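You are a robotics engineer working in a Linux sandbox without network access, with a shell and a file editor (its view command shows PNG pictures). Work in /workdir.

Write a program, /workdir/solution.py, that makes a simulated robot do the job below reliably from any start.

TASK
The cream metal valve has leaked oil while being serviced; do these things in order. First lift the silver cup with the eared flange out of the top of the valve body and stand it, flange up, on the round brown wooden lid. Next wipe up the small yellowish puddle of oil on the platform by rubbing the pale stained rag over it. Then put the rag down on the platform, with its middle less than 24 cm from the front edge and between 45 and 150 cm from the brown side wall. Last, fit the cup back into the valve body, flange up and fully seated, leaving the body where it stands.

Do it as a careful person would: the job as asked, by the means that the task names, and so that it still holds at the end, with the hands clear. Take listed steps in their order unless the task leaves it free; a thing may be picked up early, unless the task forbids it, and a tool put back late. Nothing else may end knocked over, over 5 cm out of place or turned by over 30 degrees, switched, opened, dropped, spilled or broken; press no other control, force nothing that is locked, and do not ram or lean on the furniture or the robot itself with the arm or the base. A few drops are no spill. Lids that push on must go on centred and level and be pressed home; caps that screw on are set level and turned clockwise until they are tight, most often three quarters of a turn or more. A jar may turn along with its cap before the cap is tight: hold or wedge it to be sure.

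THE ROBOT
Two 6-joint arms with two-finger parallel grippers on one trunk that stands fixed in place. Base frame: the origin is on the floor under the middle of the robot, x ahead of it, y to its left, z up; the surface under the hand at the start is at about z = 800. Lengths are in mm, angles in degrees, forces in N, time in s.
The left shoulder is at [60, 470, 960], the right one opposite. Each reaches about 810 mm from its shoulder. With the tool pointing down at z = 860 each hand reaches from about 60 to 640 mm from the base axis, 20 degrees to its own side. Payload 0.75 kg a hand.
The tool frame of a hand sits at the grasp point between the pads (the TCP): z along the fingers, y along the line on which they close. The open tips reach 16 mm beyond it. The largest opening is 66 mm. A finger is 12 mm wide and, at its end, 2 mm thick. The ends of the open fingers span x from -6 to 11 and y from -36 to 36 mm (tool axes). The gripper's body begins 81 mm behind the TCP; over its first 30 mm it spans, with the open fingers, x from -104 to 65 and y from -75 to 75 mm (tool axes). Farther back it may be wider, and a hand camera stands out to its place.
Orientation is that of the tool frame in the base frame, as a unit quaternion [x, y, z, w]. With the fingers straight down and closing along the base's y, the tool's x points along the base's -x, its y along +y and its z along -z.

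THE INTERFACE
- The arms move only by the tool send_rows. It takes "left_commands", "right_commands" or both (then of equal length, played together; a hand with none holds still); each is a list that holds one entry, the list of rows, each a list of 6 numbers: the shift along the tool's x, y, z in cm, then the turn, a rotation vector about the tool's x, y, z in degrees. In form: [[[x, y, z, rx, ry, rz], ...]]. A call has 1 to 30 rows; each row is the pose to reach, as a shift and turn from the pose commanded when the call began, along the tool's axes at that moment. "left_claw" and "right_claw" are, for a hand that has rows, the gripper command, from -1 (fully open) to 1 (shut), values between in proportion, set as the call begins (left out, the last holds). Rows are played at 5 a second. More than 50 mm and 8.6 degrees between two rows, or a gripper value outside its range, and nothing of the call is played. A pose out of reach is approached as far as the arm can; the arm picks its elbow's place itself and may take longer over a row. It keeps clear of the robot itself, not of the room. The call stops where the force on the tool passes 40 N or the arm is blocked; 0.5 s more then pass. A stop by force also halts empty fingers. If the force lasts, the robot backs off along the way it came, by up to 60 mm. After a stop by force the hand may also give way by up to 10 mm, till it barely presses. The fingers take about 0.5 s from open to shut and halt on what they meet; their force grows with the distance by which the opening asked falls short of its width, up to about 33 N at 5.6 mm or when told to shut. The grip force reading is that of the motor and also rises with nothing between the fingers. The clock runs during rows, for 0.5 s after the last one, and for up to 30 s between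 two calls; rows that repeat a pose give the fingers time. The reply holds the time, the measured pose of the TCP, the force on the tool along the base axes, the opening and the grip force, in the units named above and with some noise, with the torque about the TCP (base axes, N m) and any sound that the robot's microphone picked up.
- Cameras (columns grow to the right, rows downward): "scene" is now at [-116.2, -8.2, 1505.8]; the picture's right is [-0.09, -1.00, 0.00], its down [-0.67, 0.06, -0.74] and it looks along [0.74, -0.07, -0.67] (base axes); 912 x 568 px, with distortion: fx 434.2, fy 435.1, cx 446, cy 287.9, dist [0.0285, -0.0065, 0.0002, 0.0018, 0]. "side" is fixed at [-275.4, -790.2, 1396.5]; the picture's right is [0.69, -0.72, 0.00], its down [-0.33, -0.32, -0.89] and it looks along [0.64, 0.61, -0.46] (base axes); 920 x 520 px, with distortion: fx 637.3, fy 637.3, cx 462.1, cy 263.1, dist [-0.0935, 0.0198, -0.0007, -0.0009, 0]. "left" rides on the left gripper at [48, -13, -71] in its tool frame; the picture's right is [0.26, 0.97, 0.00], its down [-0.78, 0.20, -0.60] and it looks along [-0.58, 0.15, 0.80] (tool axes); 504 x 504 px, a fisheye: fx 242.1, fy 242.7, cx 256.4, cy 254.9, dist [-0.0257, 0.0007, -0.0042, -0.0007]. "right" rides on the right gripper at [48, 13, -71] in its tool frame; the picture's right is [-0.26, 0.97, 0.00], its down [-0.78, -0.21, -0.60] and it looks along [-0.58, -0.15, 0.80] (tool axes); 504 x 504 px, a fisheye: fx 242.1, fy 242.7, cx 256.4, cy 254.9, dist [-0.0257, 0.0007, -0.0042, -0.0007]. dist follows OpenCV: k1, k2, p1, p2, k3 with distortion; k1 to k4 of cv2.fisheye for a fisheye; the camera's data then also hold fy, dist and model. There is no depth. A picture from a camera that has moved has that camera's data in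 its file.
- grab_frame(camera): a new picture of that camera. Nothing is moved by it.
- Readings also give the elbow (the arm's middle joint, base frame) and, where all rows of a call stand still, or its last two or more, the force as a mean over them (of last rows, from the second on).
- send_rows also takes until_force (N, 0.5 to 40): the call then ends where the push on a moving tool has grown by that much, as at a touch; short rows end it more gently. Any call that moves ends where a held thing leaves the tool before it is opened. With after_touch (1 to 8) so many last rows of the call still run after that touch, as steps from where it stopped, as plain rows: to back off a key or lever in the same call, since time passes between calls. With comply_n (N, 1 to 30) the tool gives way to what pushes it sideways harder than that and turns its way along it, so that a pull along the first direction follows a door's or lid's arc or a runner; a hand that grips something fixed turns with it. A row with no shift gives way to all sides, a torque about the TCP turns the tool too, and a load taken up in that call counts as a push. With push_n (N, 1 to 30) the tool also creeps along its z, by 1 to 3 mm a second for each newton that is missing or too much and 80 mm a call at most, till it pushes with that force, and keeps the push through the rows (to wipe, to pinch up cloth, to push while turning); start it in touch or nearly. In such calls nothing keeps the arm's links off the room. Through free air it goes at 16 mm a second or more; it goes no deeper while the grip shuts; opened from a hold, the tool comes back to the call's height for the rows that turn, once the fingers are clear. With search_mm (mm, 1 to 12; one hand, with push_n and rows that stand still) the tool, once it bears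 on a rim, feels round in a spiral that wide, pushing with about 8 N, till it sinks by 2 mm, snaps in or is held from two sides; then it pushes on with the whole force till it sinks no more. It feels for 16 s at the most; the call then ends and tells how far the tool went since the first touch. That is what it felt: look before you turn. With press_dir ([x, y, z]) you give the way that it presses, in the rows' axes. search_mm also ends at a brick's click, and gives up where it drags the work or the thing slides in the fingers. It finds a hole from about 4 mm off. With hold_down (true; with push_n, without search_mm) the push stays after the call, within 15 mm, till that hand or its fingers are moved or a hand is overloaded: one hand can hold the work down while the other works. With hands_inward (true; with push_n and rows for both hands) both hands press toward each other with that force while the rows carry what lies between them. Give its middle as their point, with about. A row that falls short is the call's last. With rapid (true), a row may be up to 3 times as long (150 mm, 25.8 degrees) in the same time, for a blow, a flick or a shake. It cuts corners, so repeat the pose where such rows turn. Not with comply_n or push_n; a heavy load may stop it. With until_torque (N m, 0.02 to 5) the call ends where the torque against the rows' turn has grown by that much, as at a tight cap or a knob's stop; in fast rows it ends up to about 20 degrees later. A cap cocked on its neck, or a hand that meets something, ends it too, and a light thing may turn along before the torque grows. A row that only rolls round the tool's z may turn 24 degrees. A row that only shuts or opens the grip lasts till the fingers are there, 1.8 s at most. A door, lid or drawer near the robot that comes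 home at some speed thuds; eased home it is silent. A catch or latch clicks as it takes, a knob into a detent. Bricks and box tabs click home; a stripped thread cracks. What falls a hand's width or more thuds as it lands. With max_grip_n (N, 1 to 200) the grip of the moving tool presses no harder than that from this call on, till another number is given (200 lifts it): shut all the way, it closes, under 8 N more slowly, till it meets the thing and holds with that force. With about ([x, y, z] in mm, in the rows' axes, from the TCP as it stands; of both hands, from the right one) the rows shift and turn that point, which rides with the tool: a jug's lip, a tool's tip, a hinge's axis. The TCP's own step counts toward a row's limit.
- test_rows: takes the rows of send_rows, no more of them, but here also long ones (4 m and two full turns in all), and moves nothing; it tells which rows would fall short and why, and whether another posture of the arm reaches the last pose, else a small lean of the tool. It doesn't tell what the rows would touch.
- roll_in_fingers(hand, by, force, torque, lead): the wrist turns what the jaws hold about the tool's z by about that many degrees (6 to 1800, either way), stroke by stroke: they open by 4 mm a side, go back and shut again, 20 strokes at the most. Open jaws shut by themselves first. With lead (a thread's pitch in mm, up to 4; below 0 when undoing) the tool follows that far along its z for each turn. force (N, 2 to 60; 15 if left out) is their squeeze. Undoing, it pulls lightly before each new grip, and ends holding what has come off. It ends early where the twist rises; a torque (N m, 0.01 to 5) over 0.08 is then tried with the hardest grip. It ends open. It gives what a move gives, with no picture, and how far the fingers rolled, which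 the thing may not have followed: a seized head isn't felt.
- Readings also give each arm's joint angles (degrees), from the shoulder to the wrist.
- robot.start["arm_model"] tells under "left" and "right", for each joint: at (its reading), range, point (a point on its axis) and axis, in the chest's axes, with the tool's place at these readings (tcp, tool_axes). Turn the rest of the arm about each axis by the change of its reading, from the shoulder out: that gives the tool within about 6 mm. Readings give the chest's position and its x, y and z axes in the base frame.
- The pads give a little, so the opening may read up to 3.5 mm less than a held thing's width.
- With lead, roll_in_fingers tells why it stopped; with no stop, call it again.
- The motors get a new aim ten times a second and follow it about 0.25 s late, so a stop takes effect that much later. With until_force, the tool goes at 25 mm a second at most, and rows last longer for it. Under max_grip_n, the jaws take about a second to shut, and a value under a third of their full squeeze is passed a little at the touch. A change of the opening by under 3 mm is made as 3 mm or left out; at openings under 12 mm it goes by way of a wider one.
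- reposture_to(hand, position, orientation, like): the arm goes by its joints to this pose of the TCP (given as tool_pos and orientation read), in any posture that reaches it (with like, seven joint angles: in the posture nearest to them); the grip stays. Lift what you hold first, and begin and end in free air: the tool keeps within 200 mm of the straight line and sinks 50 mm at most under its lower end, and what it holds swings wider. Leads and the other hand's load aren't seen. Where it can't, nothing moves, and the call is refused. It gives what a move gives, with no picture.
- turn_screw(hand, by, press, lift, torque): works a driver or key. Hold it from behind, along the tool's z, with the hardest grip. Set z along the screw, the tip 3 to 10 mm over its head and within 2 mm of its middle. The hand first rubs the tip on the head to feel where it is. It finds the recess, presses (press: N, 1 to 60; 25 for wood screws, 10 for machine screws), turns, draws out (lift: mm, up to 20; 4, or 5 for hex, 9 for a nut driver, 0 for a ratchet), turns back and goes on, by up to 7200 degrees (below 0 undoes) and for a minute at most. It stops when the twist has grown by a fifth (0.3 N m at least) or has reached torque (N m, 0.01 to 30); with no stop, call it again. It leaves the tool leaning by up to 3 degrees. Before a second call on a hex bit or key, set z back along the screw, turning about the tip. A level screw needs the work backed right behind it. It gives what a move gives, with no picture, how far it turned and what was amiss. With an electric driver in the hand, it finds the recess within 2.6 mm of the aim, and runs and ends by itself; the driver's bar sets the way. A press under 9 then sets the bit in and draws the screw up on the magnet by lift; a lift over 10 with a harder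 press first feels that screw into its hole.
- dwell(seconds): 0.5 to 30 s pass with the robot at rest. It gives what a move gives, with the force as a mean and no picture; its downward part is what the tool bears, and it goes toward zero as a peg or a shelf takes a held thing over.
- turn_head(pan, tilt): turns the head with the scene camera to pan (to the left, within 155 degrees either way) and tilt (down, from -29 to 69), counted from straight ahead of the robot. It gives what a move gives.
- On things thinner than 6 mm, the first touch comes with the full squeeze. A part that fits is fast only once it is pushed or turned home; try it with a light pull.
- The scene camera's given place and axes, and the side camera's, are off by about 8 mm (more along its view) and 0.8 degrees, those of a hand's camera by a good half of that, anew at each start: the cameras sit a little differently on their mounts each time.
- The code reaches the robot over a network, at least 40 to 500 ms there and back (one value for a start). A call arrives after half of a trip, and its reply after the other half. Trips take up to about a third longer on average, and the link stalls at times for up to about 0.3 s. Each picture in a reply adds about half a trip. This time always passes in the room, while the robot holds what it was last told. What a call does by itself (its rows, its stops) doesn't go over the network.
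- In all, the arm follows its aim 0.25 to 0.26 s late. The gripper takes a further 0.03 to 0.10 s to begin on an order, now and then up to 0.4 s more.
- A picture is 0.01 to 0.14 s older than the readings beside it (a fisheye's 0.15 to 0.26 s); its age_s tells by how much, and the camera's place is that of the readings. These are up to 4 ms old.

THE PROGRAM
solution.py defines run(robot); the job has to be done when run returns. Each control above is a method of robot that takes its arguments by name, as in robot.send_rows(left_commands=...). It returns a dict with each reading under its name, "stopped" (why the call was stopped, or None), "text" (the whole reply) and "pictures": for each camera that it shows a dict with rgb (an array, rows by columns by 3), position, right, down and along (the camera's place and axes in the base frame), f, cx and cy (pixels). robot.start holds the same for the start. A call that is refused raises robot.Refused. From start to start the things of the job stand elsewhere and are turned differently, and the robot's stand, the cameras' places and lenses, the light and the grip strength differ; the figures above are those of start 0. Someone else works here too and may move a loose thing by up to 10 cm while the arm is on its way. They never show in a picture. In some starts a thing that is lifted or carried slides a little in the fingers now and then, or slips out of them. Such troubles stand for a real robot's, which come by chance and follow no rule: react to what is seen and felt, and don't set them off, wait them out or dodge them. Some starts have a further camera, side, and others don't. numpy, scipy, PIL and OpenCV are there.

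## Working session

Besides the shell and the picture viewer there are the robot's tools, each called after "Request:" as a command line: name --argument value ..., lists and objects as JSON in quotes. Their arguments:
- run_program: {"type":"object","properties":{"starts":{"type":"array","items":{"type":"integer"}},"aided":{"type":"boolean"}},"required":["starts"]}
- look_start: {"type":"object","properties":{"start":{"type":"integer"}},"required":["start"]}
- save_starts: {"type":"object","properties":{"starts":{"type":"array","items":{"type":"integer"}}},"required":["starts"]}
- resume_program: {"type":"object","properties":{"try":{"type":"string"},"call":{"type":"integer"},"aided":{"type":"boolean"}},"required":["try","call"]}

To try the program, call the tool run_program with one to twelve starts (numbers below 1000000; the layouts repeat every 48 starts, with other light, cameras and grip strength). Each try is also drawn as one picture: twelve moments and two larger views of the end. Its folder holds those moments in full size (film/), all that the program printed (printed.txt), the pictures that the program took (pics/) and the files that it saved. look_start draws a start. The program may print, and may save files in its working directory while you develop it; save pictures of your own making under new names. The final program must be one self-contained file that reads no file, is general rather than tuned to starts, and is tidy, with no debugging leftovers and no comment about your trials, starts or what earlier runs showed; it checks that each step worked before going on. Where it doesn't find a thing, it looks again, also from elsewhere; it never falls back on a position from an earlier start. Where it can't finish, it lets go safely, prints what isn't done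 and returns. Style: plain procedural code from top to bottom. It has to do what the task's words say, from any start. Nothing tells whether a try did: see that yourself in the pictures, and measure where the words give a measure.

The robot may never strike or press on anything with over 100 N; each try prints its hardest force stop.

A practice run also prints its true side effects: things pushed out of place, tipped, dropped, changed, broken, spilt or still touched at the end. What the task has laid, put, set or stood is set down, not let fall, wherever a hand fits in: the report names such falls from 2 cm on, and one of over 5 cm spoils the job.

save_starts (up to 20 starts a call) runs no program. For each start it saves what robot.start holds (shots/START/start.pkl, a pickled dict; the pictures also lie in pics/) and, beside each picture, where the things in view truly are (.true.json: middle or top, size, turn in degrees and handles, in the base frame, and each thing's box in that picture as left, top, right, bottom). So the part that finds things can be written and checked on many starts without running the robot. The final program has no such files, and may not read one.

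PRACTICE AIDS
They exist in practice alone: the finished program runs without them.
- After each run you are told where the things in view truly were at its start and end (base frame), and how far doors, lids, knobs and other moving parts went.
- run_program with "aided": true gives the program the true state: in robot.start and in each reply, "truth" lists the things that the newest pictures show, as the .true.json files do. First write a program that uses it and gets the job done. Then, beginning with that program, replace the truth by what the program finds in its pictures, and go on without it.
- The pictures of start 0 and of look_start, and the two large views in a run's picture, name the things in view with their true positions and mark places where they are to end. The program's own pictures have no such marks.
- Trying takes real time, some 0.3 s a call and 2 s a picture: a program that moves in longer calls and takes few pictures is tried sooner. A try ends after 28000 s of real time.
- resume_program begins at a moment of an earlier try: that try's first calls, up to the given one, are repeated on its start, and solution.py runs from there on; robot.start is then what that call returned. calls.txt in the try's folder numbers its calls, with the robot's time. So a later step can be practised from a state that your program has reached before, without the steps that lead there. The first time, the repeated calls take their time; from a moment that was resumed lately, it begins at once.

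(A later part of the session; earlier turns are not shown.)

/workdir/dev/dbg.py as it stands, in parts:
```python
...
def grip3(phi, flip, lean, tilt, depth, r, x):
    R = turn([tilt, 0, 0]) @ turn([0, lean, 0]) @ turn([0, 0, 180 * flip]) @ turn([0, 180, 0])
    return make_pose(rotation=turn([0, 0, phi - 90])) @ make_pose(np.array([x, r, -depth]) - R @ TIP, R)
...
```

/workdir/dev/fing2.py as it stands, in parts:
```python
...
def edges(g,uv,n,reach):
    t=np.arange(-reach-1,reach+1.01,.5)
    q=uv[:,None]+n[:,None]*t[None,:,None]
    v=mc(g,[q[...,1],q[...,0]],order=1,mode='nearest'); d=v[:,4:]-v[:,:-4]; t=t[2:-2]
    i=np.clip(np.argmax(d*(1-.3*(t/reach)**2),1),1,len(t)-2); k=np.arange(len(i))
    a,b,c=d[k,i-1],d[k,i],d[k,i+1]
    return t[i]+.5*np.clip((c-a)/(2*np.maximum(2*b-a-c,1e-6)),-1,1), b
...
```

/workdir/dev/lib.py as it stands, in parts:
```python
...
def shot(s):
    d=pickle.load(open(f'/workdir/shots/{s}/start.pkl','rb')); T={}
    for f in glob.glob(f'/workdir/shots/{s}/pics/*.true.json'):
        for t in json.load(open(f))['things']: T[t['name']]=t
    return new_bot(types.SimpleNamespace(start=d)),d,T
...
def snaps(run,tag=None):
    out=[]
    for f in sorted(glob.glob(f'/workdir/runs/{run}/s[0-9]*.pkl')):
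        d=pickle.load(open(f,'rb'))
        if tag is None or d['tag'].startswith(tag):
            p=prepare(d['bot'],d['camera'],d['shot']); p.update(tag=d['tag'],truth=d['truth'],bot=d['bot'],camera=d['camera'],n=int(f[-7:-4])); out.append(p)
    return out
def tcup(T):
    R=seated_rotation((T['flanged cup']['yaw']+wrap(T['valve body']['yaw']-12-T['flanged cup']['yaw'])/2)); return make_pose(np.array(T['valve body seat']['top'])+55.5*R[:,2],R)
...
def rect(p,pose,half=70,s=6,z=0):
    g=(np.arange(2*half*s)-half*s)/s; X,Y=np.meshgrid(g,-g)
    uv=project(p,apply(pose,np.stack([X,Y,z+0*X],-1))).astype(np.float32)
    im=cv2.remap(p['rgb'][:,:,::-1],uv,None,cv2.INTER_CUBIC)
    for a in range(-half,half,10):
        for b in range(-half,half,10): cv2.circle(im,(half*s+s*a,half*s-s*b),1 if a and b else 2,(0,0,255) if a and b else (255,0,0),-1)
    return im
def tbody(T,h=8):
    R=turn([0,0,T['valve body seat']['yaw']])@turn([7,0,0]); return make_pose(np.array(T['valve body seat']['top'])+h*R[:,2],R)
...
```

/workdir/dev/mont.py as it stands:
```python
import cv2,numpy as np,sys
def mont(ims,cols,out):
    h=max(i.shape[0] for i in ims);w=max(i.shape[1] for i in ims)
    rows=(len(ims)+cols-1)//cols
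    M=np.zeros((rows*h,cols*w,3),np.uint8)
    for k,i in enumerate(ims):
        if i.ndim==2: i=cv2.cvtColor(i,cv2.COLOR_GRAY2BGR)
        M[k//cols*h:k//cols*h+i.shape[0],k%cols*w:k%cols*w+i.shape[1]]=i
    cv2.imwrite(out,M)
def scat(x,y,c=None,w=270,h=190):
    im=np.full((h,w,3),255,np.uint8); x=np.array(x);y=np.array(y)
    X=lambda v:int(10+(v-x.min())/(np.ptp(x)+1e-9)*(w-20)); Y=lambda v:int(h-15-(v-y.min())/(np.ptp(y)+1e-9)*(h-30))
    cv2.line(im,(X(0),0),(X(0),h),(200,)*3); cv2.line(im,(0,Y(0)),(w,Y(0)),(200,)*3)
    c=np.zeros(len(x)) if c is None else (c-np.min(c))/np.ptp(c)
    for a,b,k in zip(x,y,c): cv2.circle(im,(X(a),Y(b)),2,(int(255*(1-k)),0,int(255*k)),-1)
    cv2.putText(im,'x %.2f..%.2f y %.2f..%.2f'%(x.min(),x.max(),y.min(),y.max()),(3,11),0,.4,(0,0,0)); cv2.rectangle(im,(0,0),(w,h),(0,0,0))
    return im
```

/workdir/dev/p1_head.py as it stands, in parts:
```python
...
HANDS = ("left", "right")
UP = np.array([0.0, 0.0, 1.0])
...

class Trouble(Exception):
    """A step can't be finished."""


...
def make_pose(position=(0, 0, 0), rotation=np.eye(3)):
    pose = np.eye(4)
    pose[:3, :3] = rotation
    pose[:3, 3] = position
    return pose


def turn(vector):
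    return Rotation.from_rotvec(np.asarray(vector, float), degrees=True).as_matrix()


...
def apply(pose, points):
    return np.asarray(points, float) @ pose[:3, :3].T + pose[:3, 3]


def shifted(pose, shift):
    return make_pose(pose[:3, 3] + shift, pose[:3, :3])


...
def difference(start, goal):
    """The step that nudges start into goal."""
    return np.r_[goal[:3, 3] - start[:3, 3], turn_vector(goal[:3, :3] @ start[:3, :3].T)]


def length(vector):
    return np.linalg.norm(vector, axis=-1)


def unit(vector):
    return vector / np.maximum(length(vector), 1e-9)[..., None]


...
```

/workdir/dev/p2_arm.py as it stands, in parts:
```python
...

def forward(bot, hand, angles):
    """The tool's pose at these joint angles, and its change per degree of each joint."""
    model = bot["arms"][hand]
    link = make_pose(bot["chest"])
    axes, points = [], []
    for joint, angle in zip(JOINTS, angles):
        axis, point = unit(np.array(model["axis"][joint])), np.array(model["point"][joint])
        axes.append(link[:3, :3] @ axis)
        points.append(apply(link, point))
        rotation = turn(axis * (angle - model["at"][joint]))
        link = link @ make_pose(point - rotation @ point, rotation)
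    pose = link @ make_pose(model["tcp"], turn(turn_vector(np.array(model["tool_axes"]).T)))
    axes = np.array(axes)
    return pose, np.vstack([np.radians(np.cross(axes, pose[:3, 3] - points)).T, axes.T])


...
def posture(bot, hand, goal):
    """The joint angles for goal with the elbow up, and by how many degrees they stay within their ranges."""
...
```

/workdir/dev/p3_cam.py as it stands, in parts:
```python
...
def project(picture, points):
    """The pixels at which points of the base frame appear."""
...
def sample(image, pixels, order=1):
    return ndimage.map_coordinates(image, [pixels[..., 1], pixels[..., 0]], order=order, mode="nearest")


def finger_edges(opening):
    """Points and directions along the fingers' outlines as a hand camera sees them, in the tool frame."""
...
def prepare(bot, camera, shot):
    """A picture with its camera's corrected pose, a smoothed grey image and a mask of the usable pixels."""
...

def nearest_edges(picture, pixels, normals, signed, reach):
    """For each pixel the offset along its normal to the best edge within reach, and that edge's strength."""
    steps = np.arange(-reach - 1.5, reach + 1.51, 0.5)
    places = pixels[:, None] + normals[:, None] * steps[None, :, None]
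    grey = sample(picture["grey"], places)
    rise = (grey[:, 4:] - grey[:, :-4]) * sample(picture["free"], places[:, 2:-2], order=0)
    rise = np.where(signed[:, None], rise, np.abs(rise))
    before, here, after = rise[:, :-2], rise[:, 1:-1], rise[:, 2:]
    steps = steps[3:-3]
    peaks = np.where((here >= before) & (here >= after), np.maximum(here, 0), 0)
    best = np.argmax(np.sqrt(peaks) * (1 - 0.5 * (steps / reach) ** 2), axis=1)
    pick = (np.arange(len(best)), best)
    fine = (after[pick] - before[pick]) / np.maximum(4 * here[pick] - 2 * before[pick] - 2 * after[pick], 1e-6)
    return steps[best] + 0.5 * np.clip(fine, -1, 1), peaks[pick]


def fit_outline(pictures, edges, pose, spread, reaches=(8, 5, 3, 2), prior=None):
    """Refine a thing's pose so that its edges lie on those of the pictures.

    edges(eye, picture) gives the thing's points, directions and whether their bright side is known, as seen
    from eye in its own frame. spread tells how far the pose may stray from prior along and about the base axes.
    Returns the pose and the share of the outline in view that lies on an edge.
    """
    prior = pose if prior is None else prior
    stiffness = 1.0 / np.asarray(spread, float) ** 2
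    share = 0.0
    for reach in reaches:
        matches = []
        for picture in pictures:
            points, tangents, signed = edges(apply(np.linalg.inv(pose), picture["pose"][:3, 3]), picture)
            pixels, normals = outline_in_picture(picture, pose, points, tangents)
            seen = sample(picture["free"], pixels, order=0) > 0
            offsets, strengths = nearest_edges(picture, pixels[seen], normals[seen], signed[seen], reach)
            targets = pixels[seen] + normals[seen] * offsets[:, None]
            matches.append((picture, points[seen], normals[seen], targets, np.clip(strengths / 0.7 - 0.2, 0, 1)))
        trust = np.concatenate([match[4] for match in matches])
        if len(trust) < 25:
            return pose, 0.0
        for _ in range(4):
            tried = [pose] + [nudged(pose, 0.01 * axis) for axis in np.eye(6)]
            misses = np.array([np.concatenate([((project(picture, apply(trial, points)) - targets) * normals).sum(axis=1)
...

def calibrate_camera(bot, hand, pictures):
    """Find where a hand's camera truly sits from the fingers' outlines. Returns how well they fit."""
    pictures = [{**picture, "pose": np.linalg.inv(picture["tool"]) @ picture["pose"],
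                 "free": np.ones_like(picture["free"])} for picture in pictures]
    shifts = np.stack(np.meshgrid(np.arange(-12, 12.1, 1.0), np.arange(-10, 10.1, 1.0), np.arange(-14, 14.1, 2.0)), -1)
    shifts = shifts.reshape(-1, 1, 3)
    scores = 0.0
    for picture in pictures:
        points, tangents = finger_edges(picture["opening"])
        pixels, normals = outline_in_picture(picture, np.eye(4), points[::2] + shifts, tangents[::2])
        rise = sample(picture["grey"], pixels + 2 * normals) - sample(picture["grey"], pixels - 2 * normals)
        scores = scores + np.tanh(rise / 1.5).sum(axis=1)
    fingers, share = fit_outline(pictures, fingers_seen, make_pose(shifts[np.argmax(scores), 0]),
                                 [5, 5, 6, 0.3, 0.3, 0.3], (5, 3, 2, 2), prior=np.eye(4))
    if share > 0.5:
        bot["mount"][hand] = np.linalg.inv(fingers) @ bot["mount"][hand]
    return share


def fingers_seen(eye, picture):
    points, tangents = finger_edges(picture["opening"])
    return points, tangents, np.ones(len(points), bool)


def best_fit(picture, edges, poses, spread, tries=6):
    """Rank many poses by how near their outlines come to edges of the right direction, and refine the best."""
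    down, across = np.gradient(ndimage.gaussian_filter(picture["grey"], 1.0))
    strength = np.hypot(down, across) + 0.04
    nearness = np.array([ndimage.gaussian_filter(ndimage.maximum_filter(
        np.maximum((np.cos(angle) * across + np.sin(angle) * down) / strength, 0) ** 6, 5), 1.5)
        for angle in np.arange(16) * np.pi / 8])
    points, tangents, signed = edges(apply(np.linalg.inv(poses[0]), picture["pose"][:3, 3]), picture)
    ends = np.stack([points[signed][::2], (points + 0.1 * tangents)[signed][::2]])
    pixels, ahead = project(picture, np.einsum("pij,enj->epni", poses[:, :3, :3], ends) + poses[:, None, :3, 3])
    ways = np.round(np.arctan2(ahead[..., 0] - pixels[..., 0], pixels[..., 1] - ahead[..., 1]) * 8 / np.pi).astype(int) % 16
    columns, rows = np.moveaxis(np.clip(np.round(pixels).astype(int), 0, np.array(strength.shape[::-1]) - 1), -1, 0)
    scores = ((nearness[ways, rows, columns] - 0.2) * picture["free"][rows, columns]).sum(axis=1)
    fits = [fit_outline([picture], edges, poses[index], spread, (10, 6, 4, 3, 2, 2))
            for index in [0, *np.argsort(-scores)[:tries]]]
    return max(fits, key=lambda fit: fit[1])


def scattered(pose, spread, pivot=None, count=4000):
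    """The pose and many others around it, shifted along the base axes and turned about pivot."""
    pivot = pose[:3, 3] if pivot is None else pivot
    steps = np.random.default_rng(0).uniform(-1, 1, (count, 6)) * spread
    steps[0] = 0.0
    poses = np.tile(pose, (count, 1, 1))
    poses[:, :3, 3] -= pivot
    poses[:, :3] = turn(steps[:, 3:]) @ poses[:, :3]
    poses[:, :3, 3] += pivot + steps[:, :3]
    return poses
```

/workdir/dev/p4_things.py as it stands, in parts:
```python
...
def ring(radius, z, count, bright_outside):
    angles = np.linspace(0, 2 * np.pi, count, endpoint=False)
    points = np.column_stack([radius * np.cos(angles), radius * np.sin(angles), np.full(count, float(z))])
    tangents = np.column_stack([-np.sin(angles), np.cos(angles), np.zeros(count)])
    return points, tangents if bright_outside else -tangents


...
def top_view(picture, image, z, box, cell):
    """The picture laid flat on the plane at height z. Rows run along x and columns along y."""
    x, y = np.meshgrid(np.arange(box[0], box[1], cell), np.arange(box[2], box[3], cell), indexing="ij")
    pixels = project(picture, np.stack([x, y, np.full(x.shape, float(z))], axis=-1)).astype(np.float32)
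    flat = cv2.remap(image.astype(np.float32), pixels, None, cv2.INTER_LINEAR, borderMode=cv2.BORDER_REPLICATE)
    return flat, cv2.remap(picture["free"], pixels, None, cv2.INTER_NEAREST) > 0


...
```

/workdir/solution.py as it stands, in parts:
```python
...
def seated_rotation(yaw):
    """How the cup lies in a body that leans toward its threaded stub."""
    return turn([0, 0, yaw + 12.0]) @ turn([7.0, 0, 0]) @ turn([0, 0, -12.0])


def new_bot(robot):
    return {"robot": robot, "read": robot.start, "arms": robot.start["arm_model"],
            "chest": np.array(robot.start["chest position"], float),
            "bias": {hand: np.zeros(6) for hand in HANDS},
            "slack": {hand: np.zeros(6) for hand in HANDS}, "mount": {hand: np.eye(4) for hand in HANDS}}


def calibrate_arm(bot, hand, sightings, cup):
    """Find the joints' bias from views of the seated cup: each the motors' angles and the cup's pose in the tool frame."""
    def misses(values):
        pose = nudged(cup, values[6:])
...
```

View /workdir/dev/m.png

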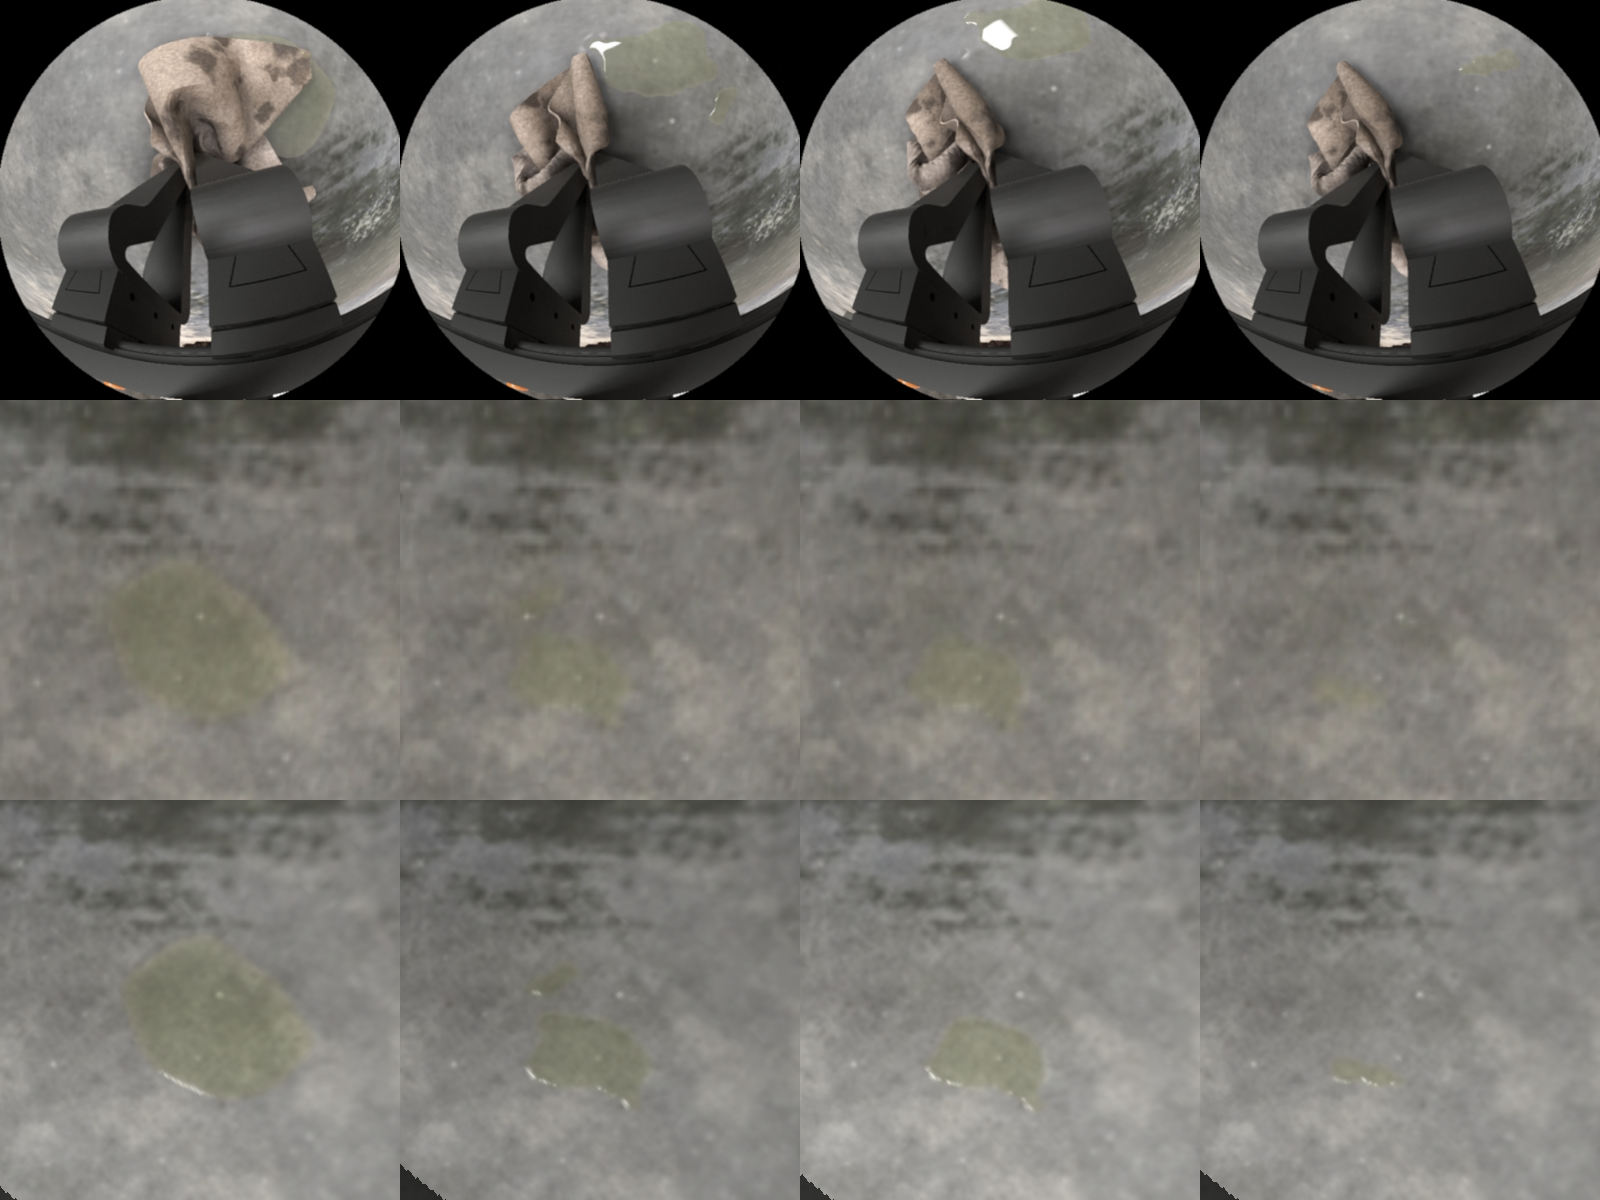

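```bash
cd /workdir/dev; cat > t3.py <<'E'
from lib import *
ims=[]
for s in (8,30,27,19,2,13):
    bot,d,T=shot(s); p=prepare(bot,'scene',d['pictures']['scene'])
    f,fr=top_view(p,p['rgb'],800,(220,760,-560,460),2.)
    ref=np.median(f[15:130].reshape(-1,3),axis=0); print(s,ref); n=ndimage.gaussian_filter(f,(1,1,0))/ref
    R,G,B=np.moveaxis(n,-1,0)
    g=lambda a:np.clip(a,0,255).astype(np.uint8)[::-1,::-1]
    ims+=[g(f[:,:,::-1]),g(60+(2*G-R-B)*800),g(60+(R-G)/(G+.1)*900)]
mont(ims,3,'m.png')
E
python3 t3.py
```

```text
8 [94.07 91.58 88.44]
30 [97.79 97.61 90.62]
27 [107.85 105.41 101.28]
19 [107.57 101.97  93.43]
2 [129.45 132.82 128.11]
13 [111.5  113.35 115.17]
```

View /workdir/dev/m.png

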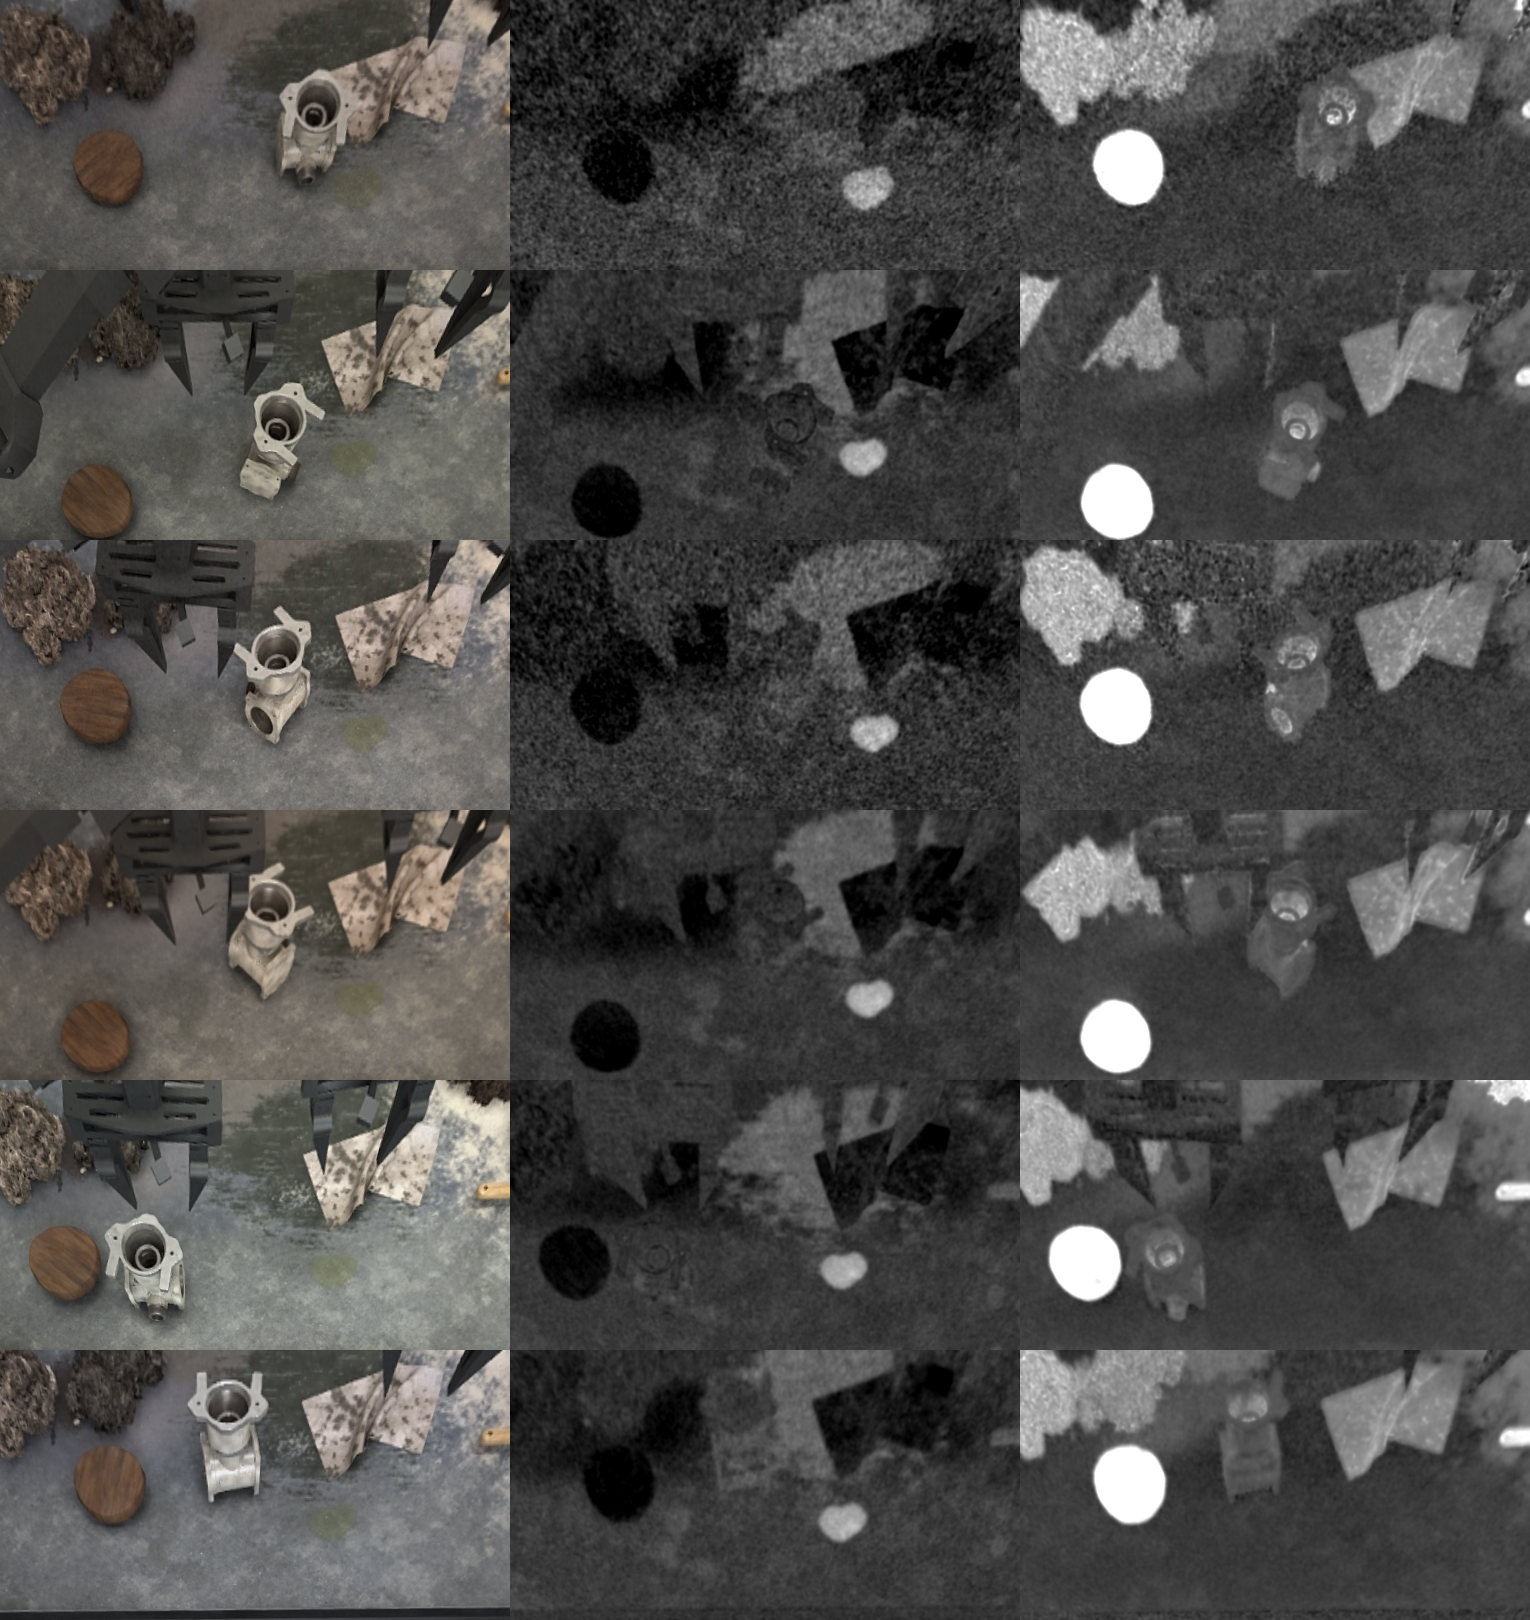

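```bash
cd /workdir/dev; cat > t3.py <<'E'
from lib import *
S=snaps('006_start0','body')
def sock(eye,p):
    a,b=ring(23,0,60,True); return a,b,np.ones(60,bool)
A=[];B=[]
for p in S:
    b=tbody(p['truth']); pose,q=fit_outline([p],sock,b,[10,10,1,.3,.3,.3]); print(q,difference(b,pose))
    A.append(rect(p,pose,75,3)); B.append(cv2.resize(p['rgb'][:,:,::-1],(450,450)))
mont(A+B,4,'m.png')
E
python3 t3.py
```

```text
0.9661371436356437 [ 3.74 -0.49  0.66  0.   -0.02  0.  ]
0.9581792604245472 [ 3.41  0.83  0.46 -0.01 -0.02 -0.  ]
0.9737987748639334 [ 2.41  1.11 -0.07 -0.    0.   -0.  ]
0.8881150237796993 [ 4.76  1.58  0.02  0.01 -0.02  0.  ]
```

View /workdir/dev/m.png

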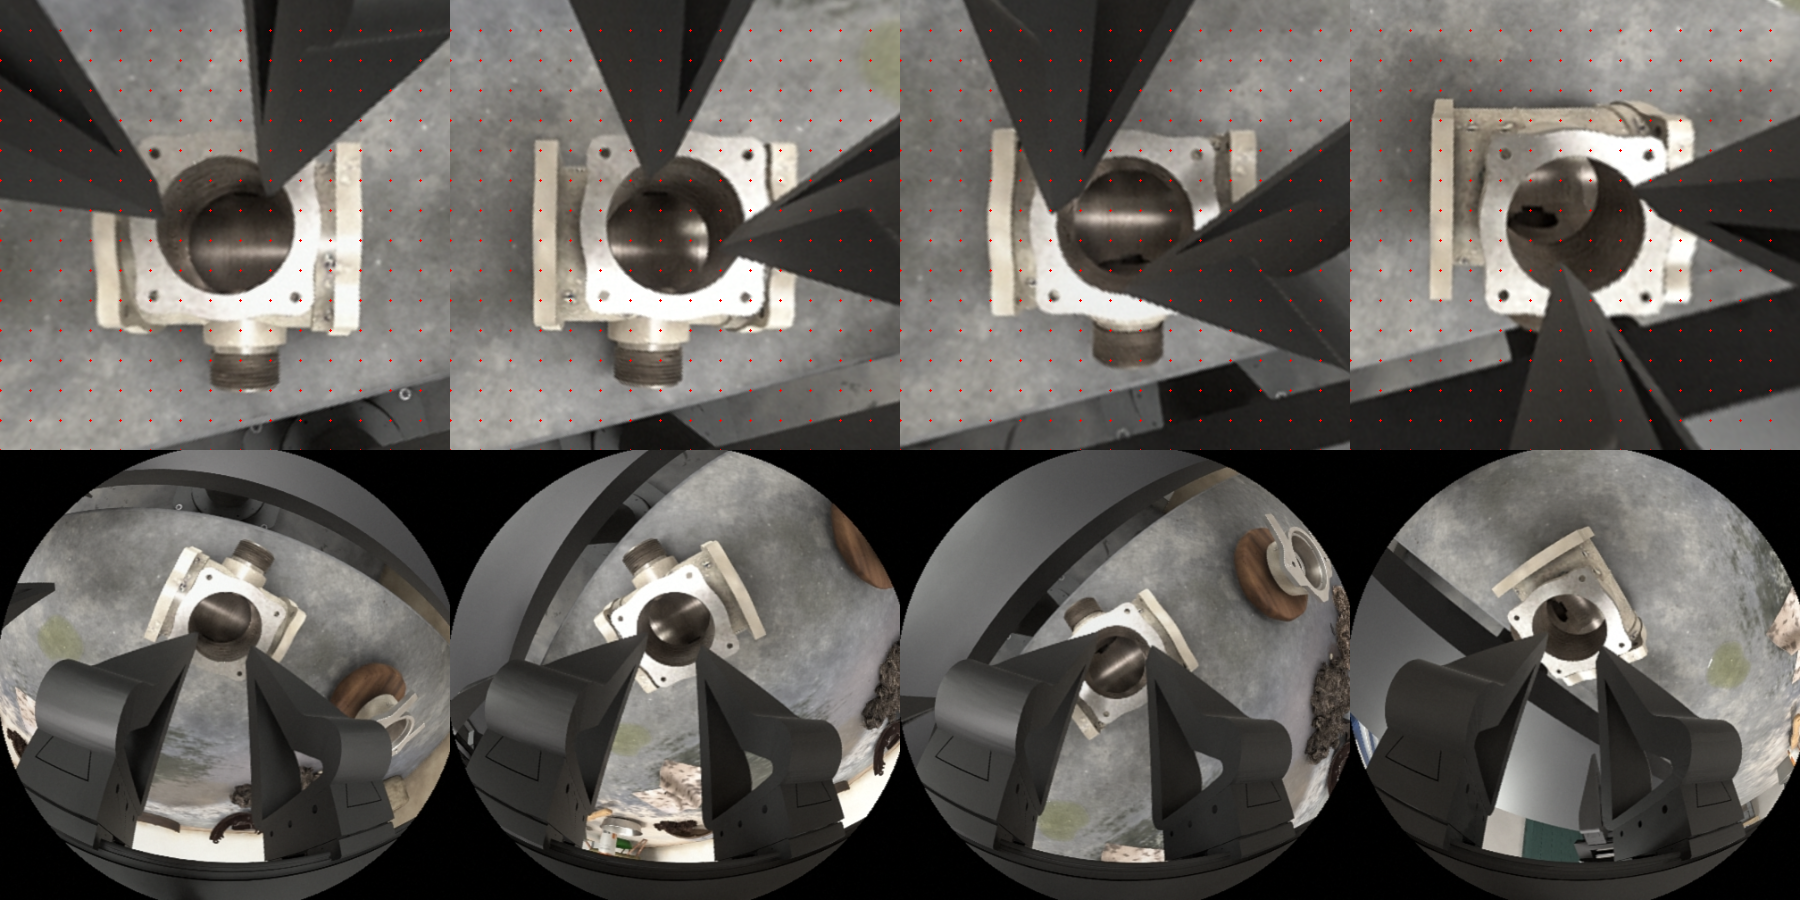

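```bash
cd /workdir/dev; cat > t3.py <<'E'
from lib import *
exec(open('dbg.py').read().split('def grip3')[1].join(['def grip3','']))
S=snaps('006_start0','body')
def sock(eye,p):
    a,b=ring(23,0,60,True); return a,b,np.ones(60,bool)
P=[fit_outline([p],sock,tbody(p['truth']),[10,10,1,.3,.3,.3])[0] for p in S]
for sg in (-1,1):
  for pol,xs in ((1,np.arange(40,55,.5)),(-1,np.arange(33,45,.5))):
    best=[]
    for X in xs:
        for Z in np.arange(-25,0,.5):
            v=0
            for p,pose in zip(S,P):
                l=np.linspace([sg*X,-25,Z],[sg*X,22,Z],20); a=project(p,apply(pose,l-[sg*.7,0,0])); b=project(p,apply(pose,l+[sg*.7,0,0]))
                v+=pol*(np.tanh((sample(p['grey'],a)-sample(p['grey'],b))/2)*sample(p['free'],a,0)).sum()
            best.append((round(v,1),X,Z))
    print(sg,pol,np.array(sorted(best)[-3:]).ravel())
for s in range(36):
    bot,d,T=shot(s); cup=tcup(T); out=[]
    for phi in (-105,-90,-75,52,90,128):
        for lean in range(-30,31,10):
            for flip in (0,1):
                if lean*(1-2*flip)<-10: continue
                g=cup@grip3(phi,flip,lean,-32,13,33,0)
                m=[posture(bot,'left',shifted(g,h*cup[:3,2])) for h in (0,45)]
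                mm=min(x[1] for x in m)
                out.append((min(mm,12)-abs(lean)*.15,mm,phi,lean,flip,m[1][0]))
    out.sort(key=lambda x:-x[0]); print(s,sum(o[1]>0 for o in out),np.round(out[0][1:5]),np.round(out[0][5]), 'bump', max(round(o[1]) for o in out if o[2]==90))
E
python3 t3.py
```

```text
-1 1 [ 59.7  49.  -11.   59.9  49.  -10.   60.2  49.  -10.5]
-1 -1 [ 57.   41.  -11.   57.2  40.5  -9.   57.4  41.  -10.5]
1 1 [ 28.2  47.5 -13.5  28.6  47.  -12.   28.6  47.5 -12.5]
1 -1 [ 24.6  37.5 -10.   25.   37.5 -10.5  25.1  38.  -11.5]
0 36 [  17. -105.    0.    0.] [ 74.  -1. 117. -39.  39. 149.] bump 32
1 30 [47. 52.  0.  0.] [40. 22. 79. 26. 66. 35.] bump 54
2 54 [  47. -105.    0.    1.] [ 68.  -9. 127. -41.  41. -25.] bump 37
3 20 [40. 90.  0.  0.] [47. 29. 67. 19. 67. 44.] bump 49
4 36 [  15. -105.    0.    1.] [ 36.  50.  37.  37. 106. 160.] bump 34
5 29 [43. 52.  0.  0.] [27. 26. 74. 28. 80. 11.] bump 61
6 24 [  21. -105.    0.    0.] [40. 46. 43. 38. 84.  4.] bump -21
7 38 [  60. -105.    0.    0.] [ 32.   5. 109.  42.  50.   6.] bump 23
8 6 [  17. -105.   10.    0.] [ 67.  49.  39. -24.  62. 137.] bump -119
9 17 [ 27. -75.   0.   0.] [39. 41. 53. 38. 77. 11.] bump 25
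10 28 [36. 52.  0.  0.] [41. 34. 59. 28. 84. 16.] bump 54
11 29 [ 30. -75.   0.   0.] [44. 38. 57. 39. 85. -3.] bump 26
12 19 [ 17. -90.   0.   0.] [34. 49. 39. 38. 86.  7.] bump 12
13 17 [41. 52.  0.  0.] [48. 28. 70.  2. 54. 98.] bump 44
14 22 [47. 52.  0.  0.] [42. 22. 80. 12. 53. 76.] bump 49
15 34 [45. 90.  0.  0.] [32. 23. 76. 25. 77.  9.] bump 51
16 47 [  28. -105.    0.    0.] [ 37.  34.  65.  34.  98. -31.] bump 48
17 14 [35. 52.  0.  0.] [ 51.  34.  60.  -0.  58. 102.] bump 39
18 38 [  23. -105.    0.    0.] [ 25.  44.  46.  36. 103. -24.] bump 39
19 20 [28. 90.  0.  0.] [53. 39. 50.  4. 66. 85.] bump 28
20 37 [  58. -105.    0.    0.] [ 39.  -1. 117.  30.  32.  38.] bump -14
21 29 [44. 52.  0.  0.] [43. 25. 75. 25. 66. 38.] bump 51
22 28 [  17. -105.    0.    0.] [ 66.  19.  89. -37.  51. 152.] bump -6
23 23 [37. 52.  0.  0.] [44. 33. 61. 17. 63. 63.] bump 41
24 22 [52. 52.  0.  0.] [52. 16. 88.  9. 49. 83.] bump 54
25 25 [41. 52.  0.  0.] [44. 28. 70. 28. 83.  7.] bump 62
26 25 [38. 52.  0.  0.] [35. 31. 65. 28. 88.  2.] bump 63
27 11 [ 17. -75. -10.   0.] [41. 49. 39. 37. 78.  8.] bump 15
28 17 [41. 52.  0.  0.] [ 57.  27.  71.  -6.  54. 113.] bump 33
29 30 [  26. -105.    0.    0.] [ 28.  43.  49.  38.  96. -15.] bump 36
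30 14 [ 37. 128.   0.   0.] [59. 33. 61.  9. 62. 61.] bump 20
31 28 [42. 52.  0.  0.] [40. 23. 78. 28. 84. -0.] bump 65
32 31 [  46. -105.    0.    0.] [36. 20. 88. 35. 48. 23.] bump -72
33 22 [34. 52.  0.  0.] [ 56.  16.  89. -16.  52. 137.] bump 42
34 32 [  39. -105.    0.    0.] [39. 28. 75. 40. 73. -5.] bump 25
35 16 [38. 52.  0.  0.] [55. 31. 65.  3. 56. 95.] bump 42
```

```bash
cd /workdir/dev; cat > p4_things.py <<'E'
# ---------------------------------------------------------------- the things' shapes

def ring(radius, z, count, bright_outside=True, centre=(0.0, 0.0)):
    angles = np.linspace(0, 2 * np.pi, count, endpoint=False)
    around = np.column_stack([np.cos(angles), np.sin(angles), np.zeros(count)])
    return radius * around + [*centre, z], np.cross(UP, around) * (1 if bright_outside else -1)


def polyline(corners, z):
    """Points and directions along a level line whose right side is the bright one."""
    points, tangents = [], []
    corners = np.column_stack([corners, np.full(len(corners), z)])
    for start, end in zip(corners, corners[1:]):
        count = max(1, int(length(end - start) / 3.0))
        points.append(start + np.outer((np.arange(count) + 0.5) / count, end - start))
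        tangents.append(np.tile(unit(end - start), (count, 1)))
    return np.vstack(points), np.vstack(tangents)


def joined(parts):
    return tuple(np.vstack(column) for column in zip(*parts))


def flange_outline(z=0.0):
    half = np.array(FLANGE_HALF)
    return polyline(np.vstack([half, half[-2::-1] * [-1, 1], half[:1]]), z)


def through_mouth(eye, points, radius, z):
    """Which points below a round mouth at height z can be seen through it."""
    crossing = points + (eye - points) * ((z - points[:, 2]) / (eye[2] - points[:, 2]))[:, None]
    return length(crossing[:, :2]) < radius - 1.0


def cup_edges(eye, picture):
    """The flange's outline, the bore's edge and the ring on the cup's floor, as far as they show from eye."""
    points, tangents = flange_outline()
    facing = (unit(eye - points) * np.cross(UP, tangents)).sum(axis=1)
    keep = facing < (0.05 if length(eye) < 400 else 1.0)
    parts = [(points[keep], tangents[keep])]
    for radius, z, count, bright_outside in ((32.0, -7.7, 50, True), (21.25, -28.0, 36, False), (15.5, -28.0, 30, True)):
        points, tangents = ring(radius, z, count, bright_outside)
        keep = through_mouth(eye, points, 35.5, 0.0) & (through_mouth(eye, points, 32.0, -7.7) | (z > -10))
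        parts.append((points[keep], tangents[keep]))
    return joined(parts)


def body_edges(eye, picture):
    """The socket, the four holes around it and the tops of the side flanges."""
    holes = [ring(2.0, 0.0, 6, centre=(x, y)) for x in (-23.5, 23.5) for y in (-23.5, 23.5)] if length(eye) < 400 else []
    flanges = [polyline([(-49.0, -25.0), (-49.0, 22.0)], -10.5), polyline([(47.2, 22.0), (47.2, -25.0)], -12.0)]
    return joined([ring(23.0, 0.0, 80), *holes, *flanges])


def without_cup(picture, cup):
    """The picture with the pixels that the cup hides marked as unusable."""
    free = picture["free"].copy()
    for z in (0.0, -8.0):
        cv2.fillPoly(free, [np.round(project(picture, apply(cup, flange_outline(z)[0]))).astype(np.int32)], 0)
    wall = np.vstack([ring(radius, z, 36)[0] for radius, z in ((36.0, 0.0), (35.0, -48.0), (21.0, -CUP_HEIGHT))])
    cv2.fillConvexPoly(free, cv2.convexHull(np.round(project(picture, apply(cup, wall))).astype(np.int32)), 0)
    return {**picture, "free": cv2.erode(free, np.ones((5, 5), np.uint8))}


def resting_body(yaw):
    """How the body stands: it leans toward its threaded stub."""
    return turn([0, 0, yaw]) @ turn([BODY_LEAN, 0, 0])


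E
python3 - <<'E'
s=open('p3_cam.py').read()
s=s.replace("def nearest_edges(picture, pixels, normals, signed, reach):","def nearest_edges(picture, pixels, normals, reach):")
s=s.replace("    rise = np.where(signed[:, None], rise, np.abs(rise))\n","")
s=s.replace("points, tangents, signed = edges(","points, tangents = edges(").replace("normals[seen], signed[seen], reach","normals[seen], reach")
s=s.replace("ends = np.stack([points[signed][::2], (points + 0.1 * tangents)[signed][::2]])","ends = np.stack([points, points + 0.1 * tangents])[:, ::2]")
s=s.replace('''gives the thing's points, directions and whether their bright side is known, as seen
    from eye in its own frame. spread''','''gives the points and directions of the thing's edges as seen from eye, in its own frame.
    spread''')
s=s[:s.index("def fingers_seen")]
s=s.replace("fit_outline(pictures, fingers_seen, make_pose(shifts[np.argmax(scores), 0]),\n                                 [5","fit_outline(pictures, lambda eye, picture: finger_edges(picture[\"opening\"]),\n                                 make_pose(shifts[np.argmax(scores), 0]), [5")
a=s.index("def calibrate_camera"); cal=s[a:]; s=s[:a]
s+='''def best_fit(picture, edges, poses, spread, tries=6):
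    """Rank many poses by how near their outlines come to edges of the right direction, and refine the best."""
    down, across = np.gradient(ndimage.gaussian_filter(picture["grey"], 1.0))
    strength = np.hypot(down, across) + 0.04
    nearness = np.array([ndimage.gaussian_filter(ndimage.maximum_filter(
        np.maximum((np.cos(angle) * across + np.sin(angle) * down) / strength, 0) ** 6, 5), 1.5)
        for angle in np.arange(16) * np.pi / 8])
    points, tangents = edges(apply(np.linalg.inv(poses[0]), picture["pose"][:3, 3]), picture)
    ends = np.stack([points, points + 0.1 * tangents])[:, ::2]
    pixels, ahead = project(picture, np.einsum("pij,enj->epni", poses[:, :3, :3], ends) + poses[:, None, :3, 3])
    ways = np.round(np.arctan2(ahead[..., 0] - pixels[..., 0], pixels[..., 1] - ahead[..., 1]) * 8 / np.pi).astype(int) % 16
    columns, rows = np.moveaxis(np.clip(np.round(pixels).astype(int), 0, np.array(strength.shape[::-1]) - 1), -1, 0)
    scores = ((nearness[ways, rows, columns] - 0.2) * picture["free"][rows, columns]).sum(axis=1)
    fits = [fit_outline([picture], edges, poses[index], spread, (10, 6, 4, 3, 2, 2), prior=poses[0])
            for index in [0, *np.argsort(-scores)[:tries]]]
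    return max(fits, key=lambda fit: fit[1])


def scattered(pose, spread, pivot=None, count=4000):
    """The pose and many others around it, shifted along the base axes and turned about pivot."""
    pivot = pose[:3, 3] if pivot is None else pivot
    steps = np.random.default_rng(0).uniform(-1, 1, (count, 6)) * spread
    steps[0] = 0.0
    poses = np.tile(pose, (count, 1, 1))
    poses[:, :3, 3] -= pivot
    poses[:, :3] = turn(steps[:, 3:]) @ poses[:, :3]
    poses[:, :3, 3] += pivot + steps[:, :3]
    return poses


def top_view(picture, image, z, box):
    """The picture laid flat on the plane at height z, and its usable cells. Rows run along x and columns along y."""
    x, y = np.meshgrid(np.arange(box[0], box[1], CELL), np.arange(box[2], box[3], CELL), indexing="ij")
    pixels = project(picture, np.stack([x, y, np.full(x.shape, float(z))], axis=-1)).astype(np.float32)
    flat = cv2.remap(image.astype(np.float32), pixels, None, cv2.INTER_LINEAR, borderMode=cv2.BORDER_REPLICATE)
    return flat, cv2.remap(picture["free"], pixels, None, cv2.INTER_NEAREST) > 0


def cell_place(box, cells):
    return np.array([box[0], box[2]]) + np.asarray(cells) * CELL


def search_outline(picture, edges, rotations, z, box, count=5):
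    """The likeliest poses, best first, of a thing whose origin is at height z and within box."""
    flat, free = top_view(picture, picture["grey"], z, np.add(box, [-80, 80, -80, 80]))
    slope = np.stack(np.gradient(ndimage.gaussian_filter(flat, 0.7)))
    slope = slope / (np.hypot(*slope) + 0.25) * ndimage.binary_erosion(free)
    slope = ndimage.gaussian_filter(slope, (0, 0.6, 0.6)).astype(np.float32)
    eye, half = picture["pose"][:3, 3], int(80 / CELL)
    middle = np.array([(box[0] + box[1]) / 2, (box[2] + box[3]) / 2, z])
    found = []
    for rotation in rotations:
        pose = make_pose(middle, rotation)
        points, tangents = edges(apply(np.linalg.inv(pose), eye), picture)
        ends = apply(pose, np.stack([points, points + 0.1 * tangents]))
        ends = eye + (ends - eye) * ((z - eye[2]) / (ends[..., 2] - eye[2]))[..., None]
        bright = np.cross(unit(ends[1] - ends[0]), UP)
        cells = np.clip(np.round((ends[0] - middle)[:, :2] / CELL).astype(int) + half, 0, 2 * half)
        score = 0.0
        for axis in (0, 1):
            kernel = np.zeros((2 * half + 1, 2 * half + 1), np.float32)
            np.add.at(kernel, tuple(cells.T), bright[:, axis] / len(cells))
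            score = score + cv2.matchTemplate(slope[axis], kernel, cv2.TM_CCORR)
        best = np.unravel_index(np.argmax(score), score.shape)
        found.append((score[best], make_pose([*cell_place(box, best), z], rotation)))
    found.sort(key=lambda item: -item[0])
    return [pose for _, pose in found[:count]]


'''+cal
open('p3_cam.py','w').write(s)
s=open('p1_head.py').read()
s=s.replace('''

class Trouble''','''
# The room.
PLATFORM_Z = 800.0
WORK_AREA = (240, 720, -620, 560)  # x from, x to, y from, y to
CELL = 2.0  # the grid of pictures that are laid flat

# The things. The cup's frame is in the middle of its flange's top, with the two legs toward -y.
# The body's frame is in the mouth of its socket, with the threaded stub toward -y.
FLANGE_HALF = [(7.0, 48.5), (11.9, 45.3), (16.4, 40.3), (23.0, 36.0), (29.5, 31.0), (34.6, 25.5), (49.8, 24.0),
               (63.8, 4.2), (63.6, -0.3), (50.4, -17.8), (51.4, -54.0), (37.2, -55.0), (34.4, -23.8), (29.0, -29.2),
               (22.5, -34.4), (15.5, -38.0), (8.0, -40.3), (0.0, -41.1)]
CUP_HEIGHT = 56.0
BODY_HEIGHT, BODY_LEAN = 85.0, 7.0
LID_RADIUS, LID_HEIGHT = 65.0, 38.0


class Trouble''')
open('p1_head.py','w').write(s)
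s=open('p2_arm.py').read()
s=s.replace('''def forward(''','''def new_bot(robot):
    """Everything that is known about the robot."""
    return {"robot": robot, "read": robot.start, "arms": robot.start["arm_model"],
            "chest": np.array(robot.start["chest position"], float),
            "bias": {hand: np.zeros(6) for hand in HANDS},
            "slack": {hand: np.zeros(6) for hand in HANDS},
            "mount": {hand: np.eye(4) for hand in HANDS}}


def forward(''',1)
open('p2_arm.py','w').write(s+'\n')
for f in ('lib.py','dbg.py'):
    open(f,'a').write("def seated_rotation(yaw): return resting_body(yaw + 12) @ turn([0, 0, -12])\n")
E
cat > t3.py <<'E'
from lib import *
ims=[]
P=[prepare(shot(s)[0],'scene',shot(s)[1]['pictures']['scene']) for s in (8,10)]+[snaps('011_start0')[0],snaps('011_start0')[5],snaps('013_start0')[-2]]
for p in P:
    f,fr=top_view(p,p['rgb'],800,(180,760,-700,100))
    ref=np.median(f[30:160][fr[30:160]],axis=0); n=ndimage.gaussian_filter(f,(2,2,0))/ref
    R,G,B=np.moveaxis(n,-1,0)
    g=lambda a:np.clip(a,0,255).astype(np.uint8)[::-1,::-1]
    ims+=[g(f[:,:,::-1]),g(128+(2*G-R-B)/G*1000),g(60+(R-G)/G*1000),g(G*100)]
mont(ims,4,'m.png')
E
python3 t3.py
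```

```text
(no output)
```

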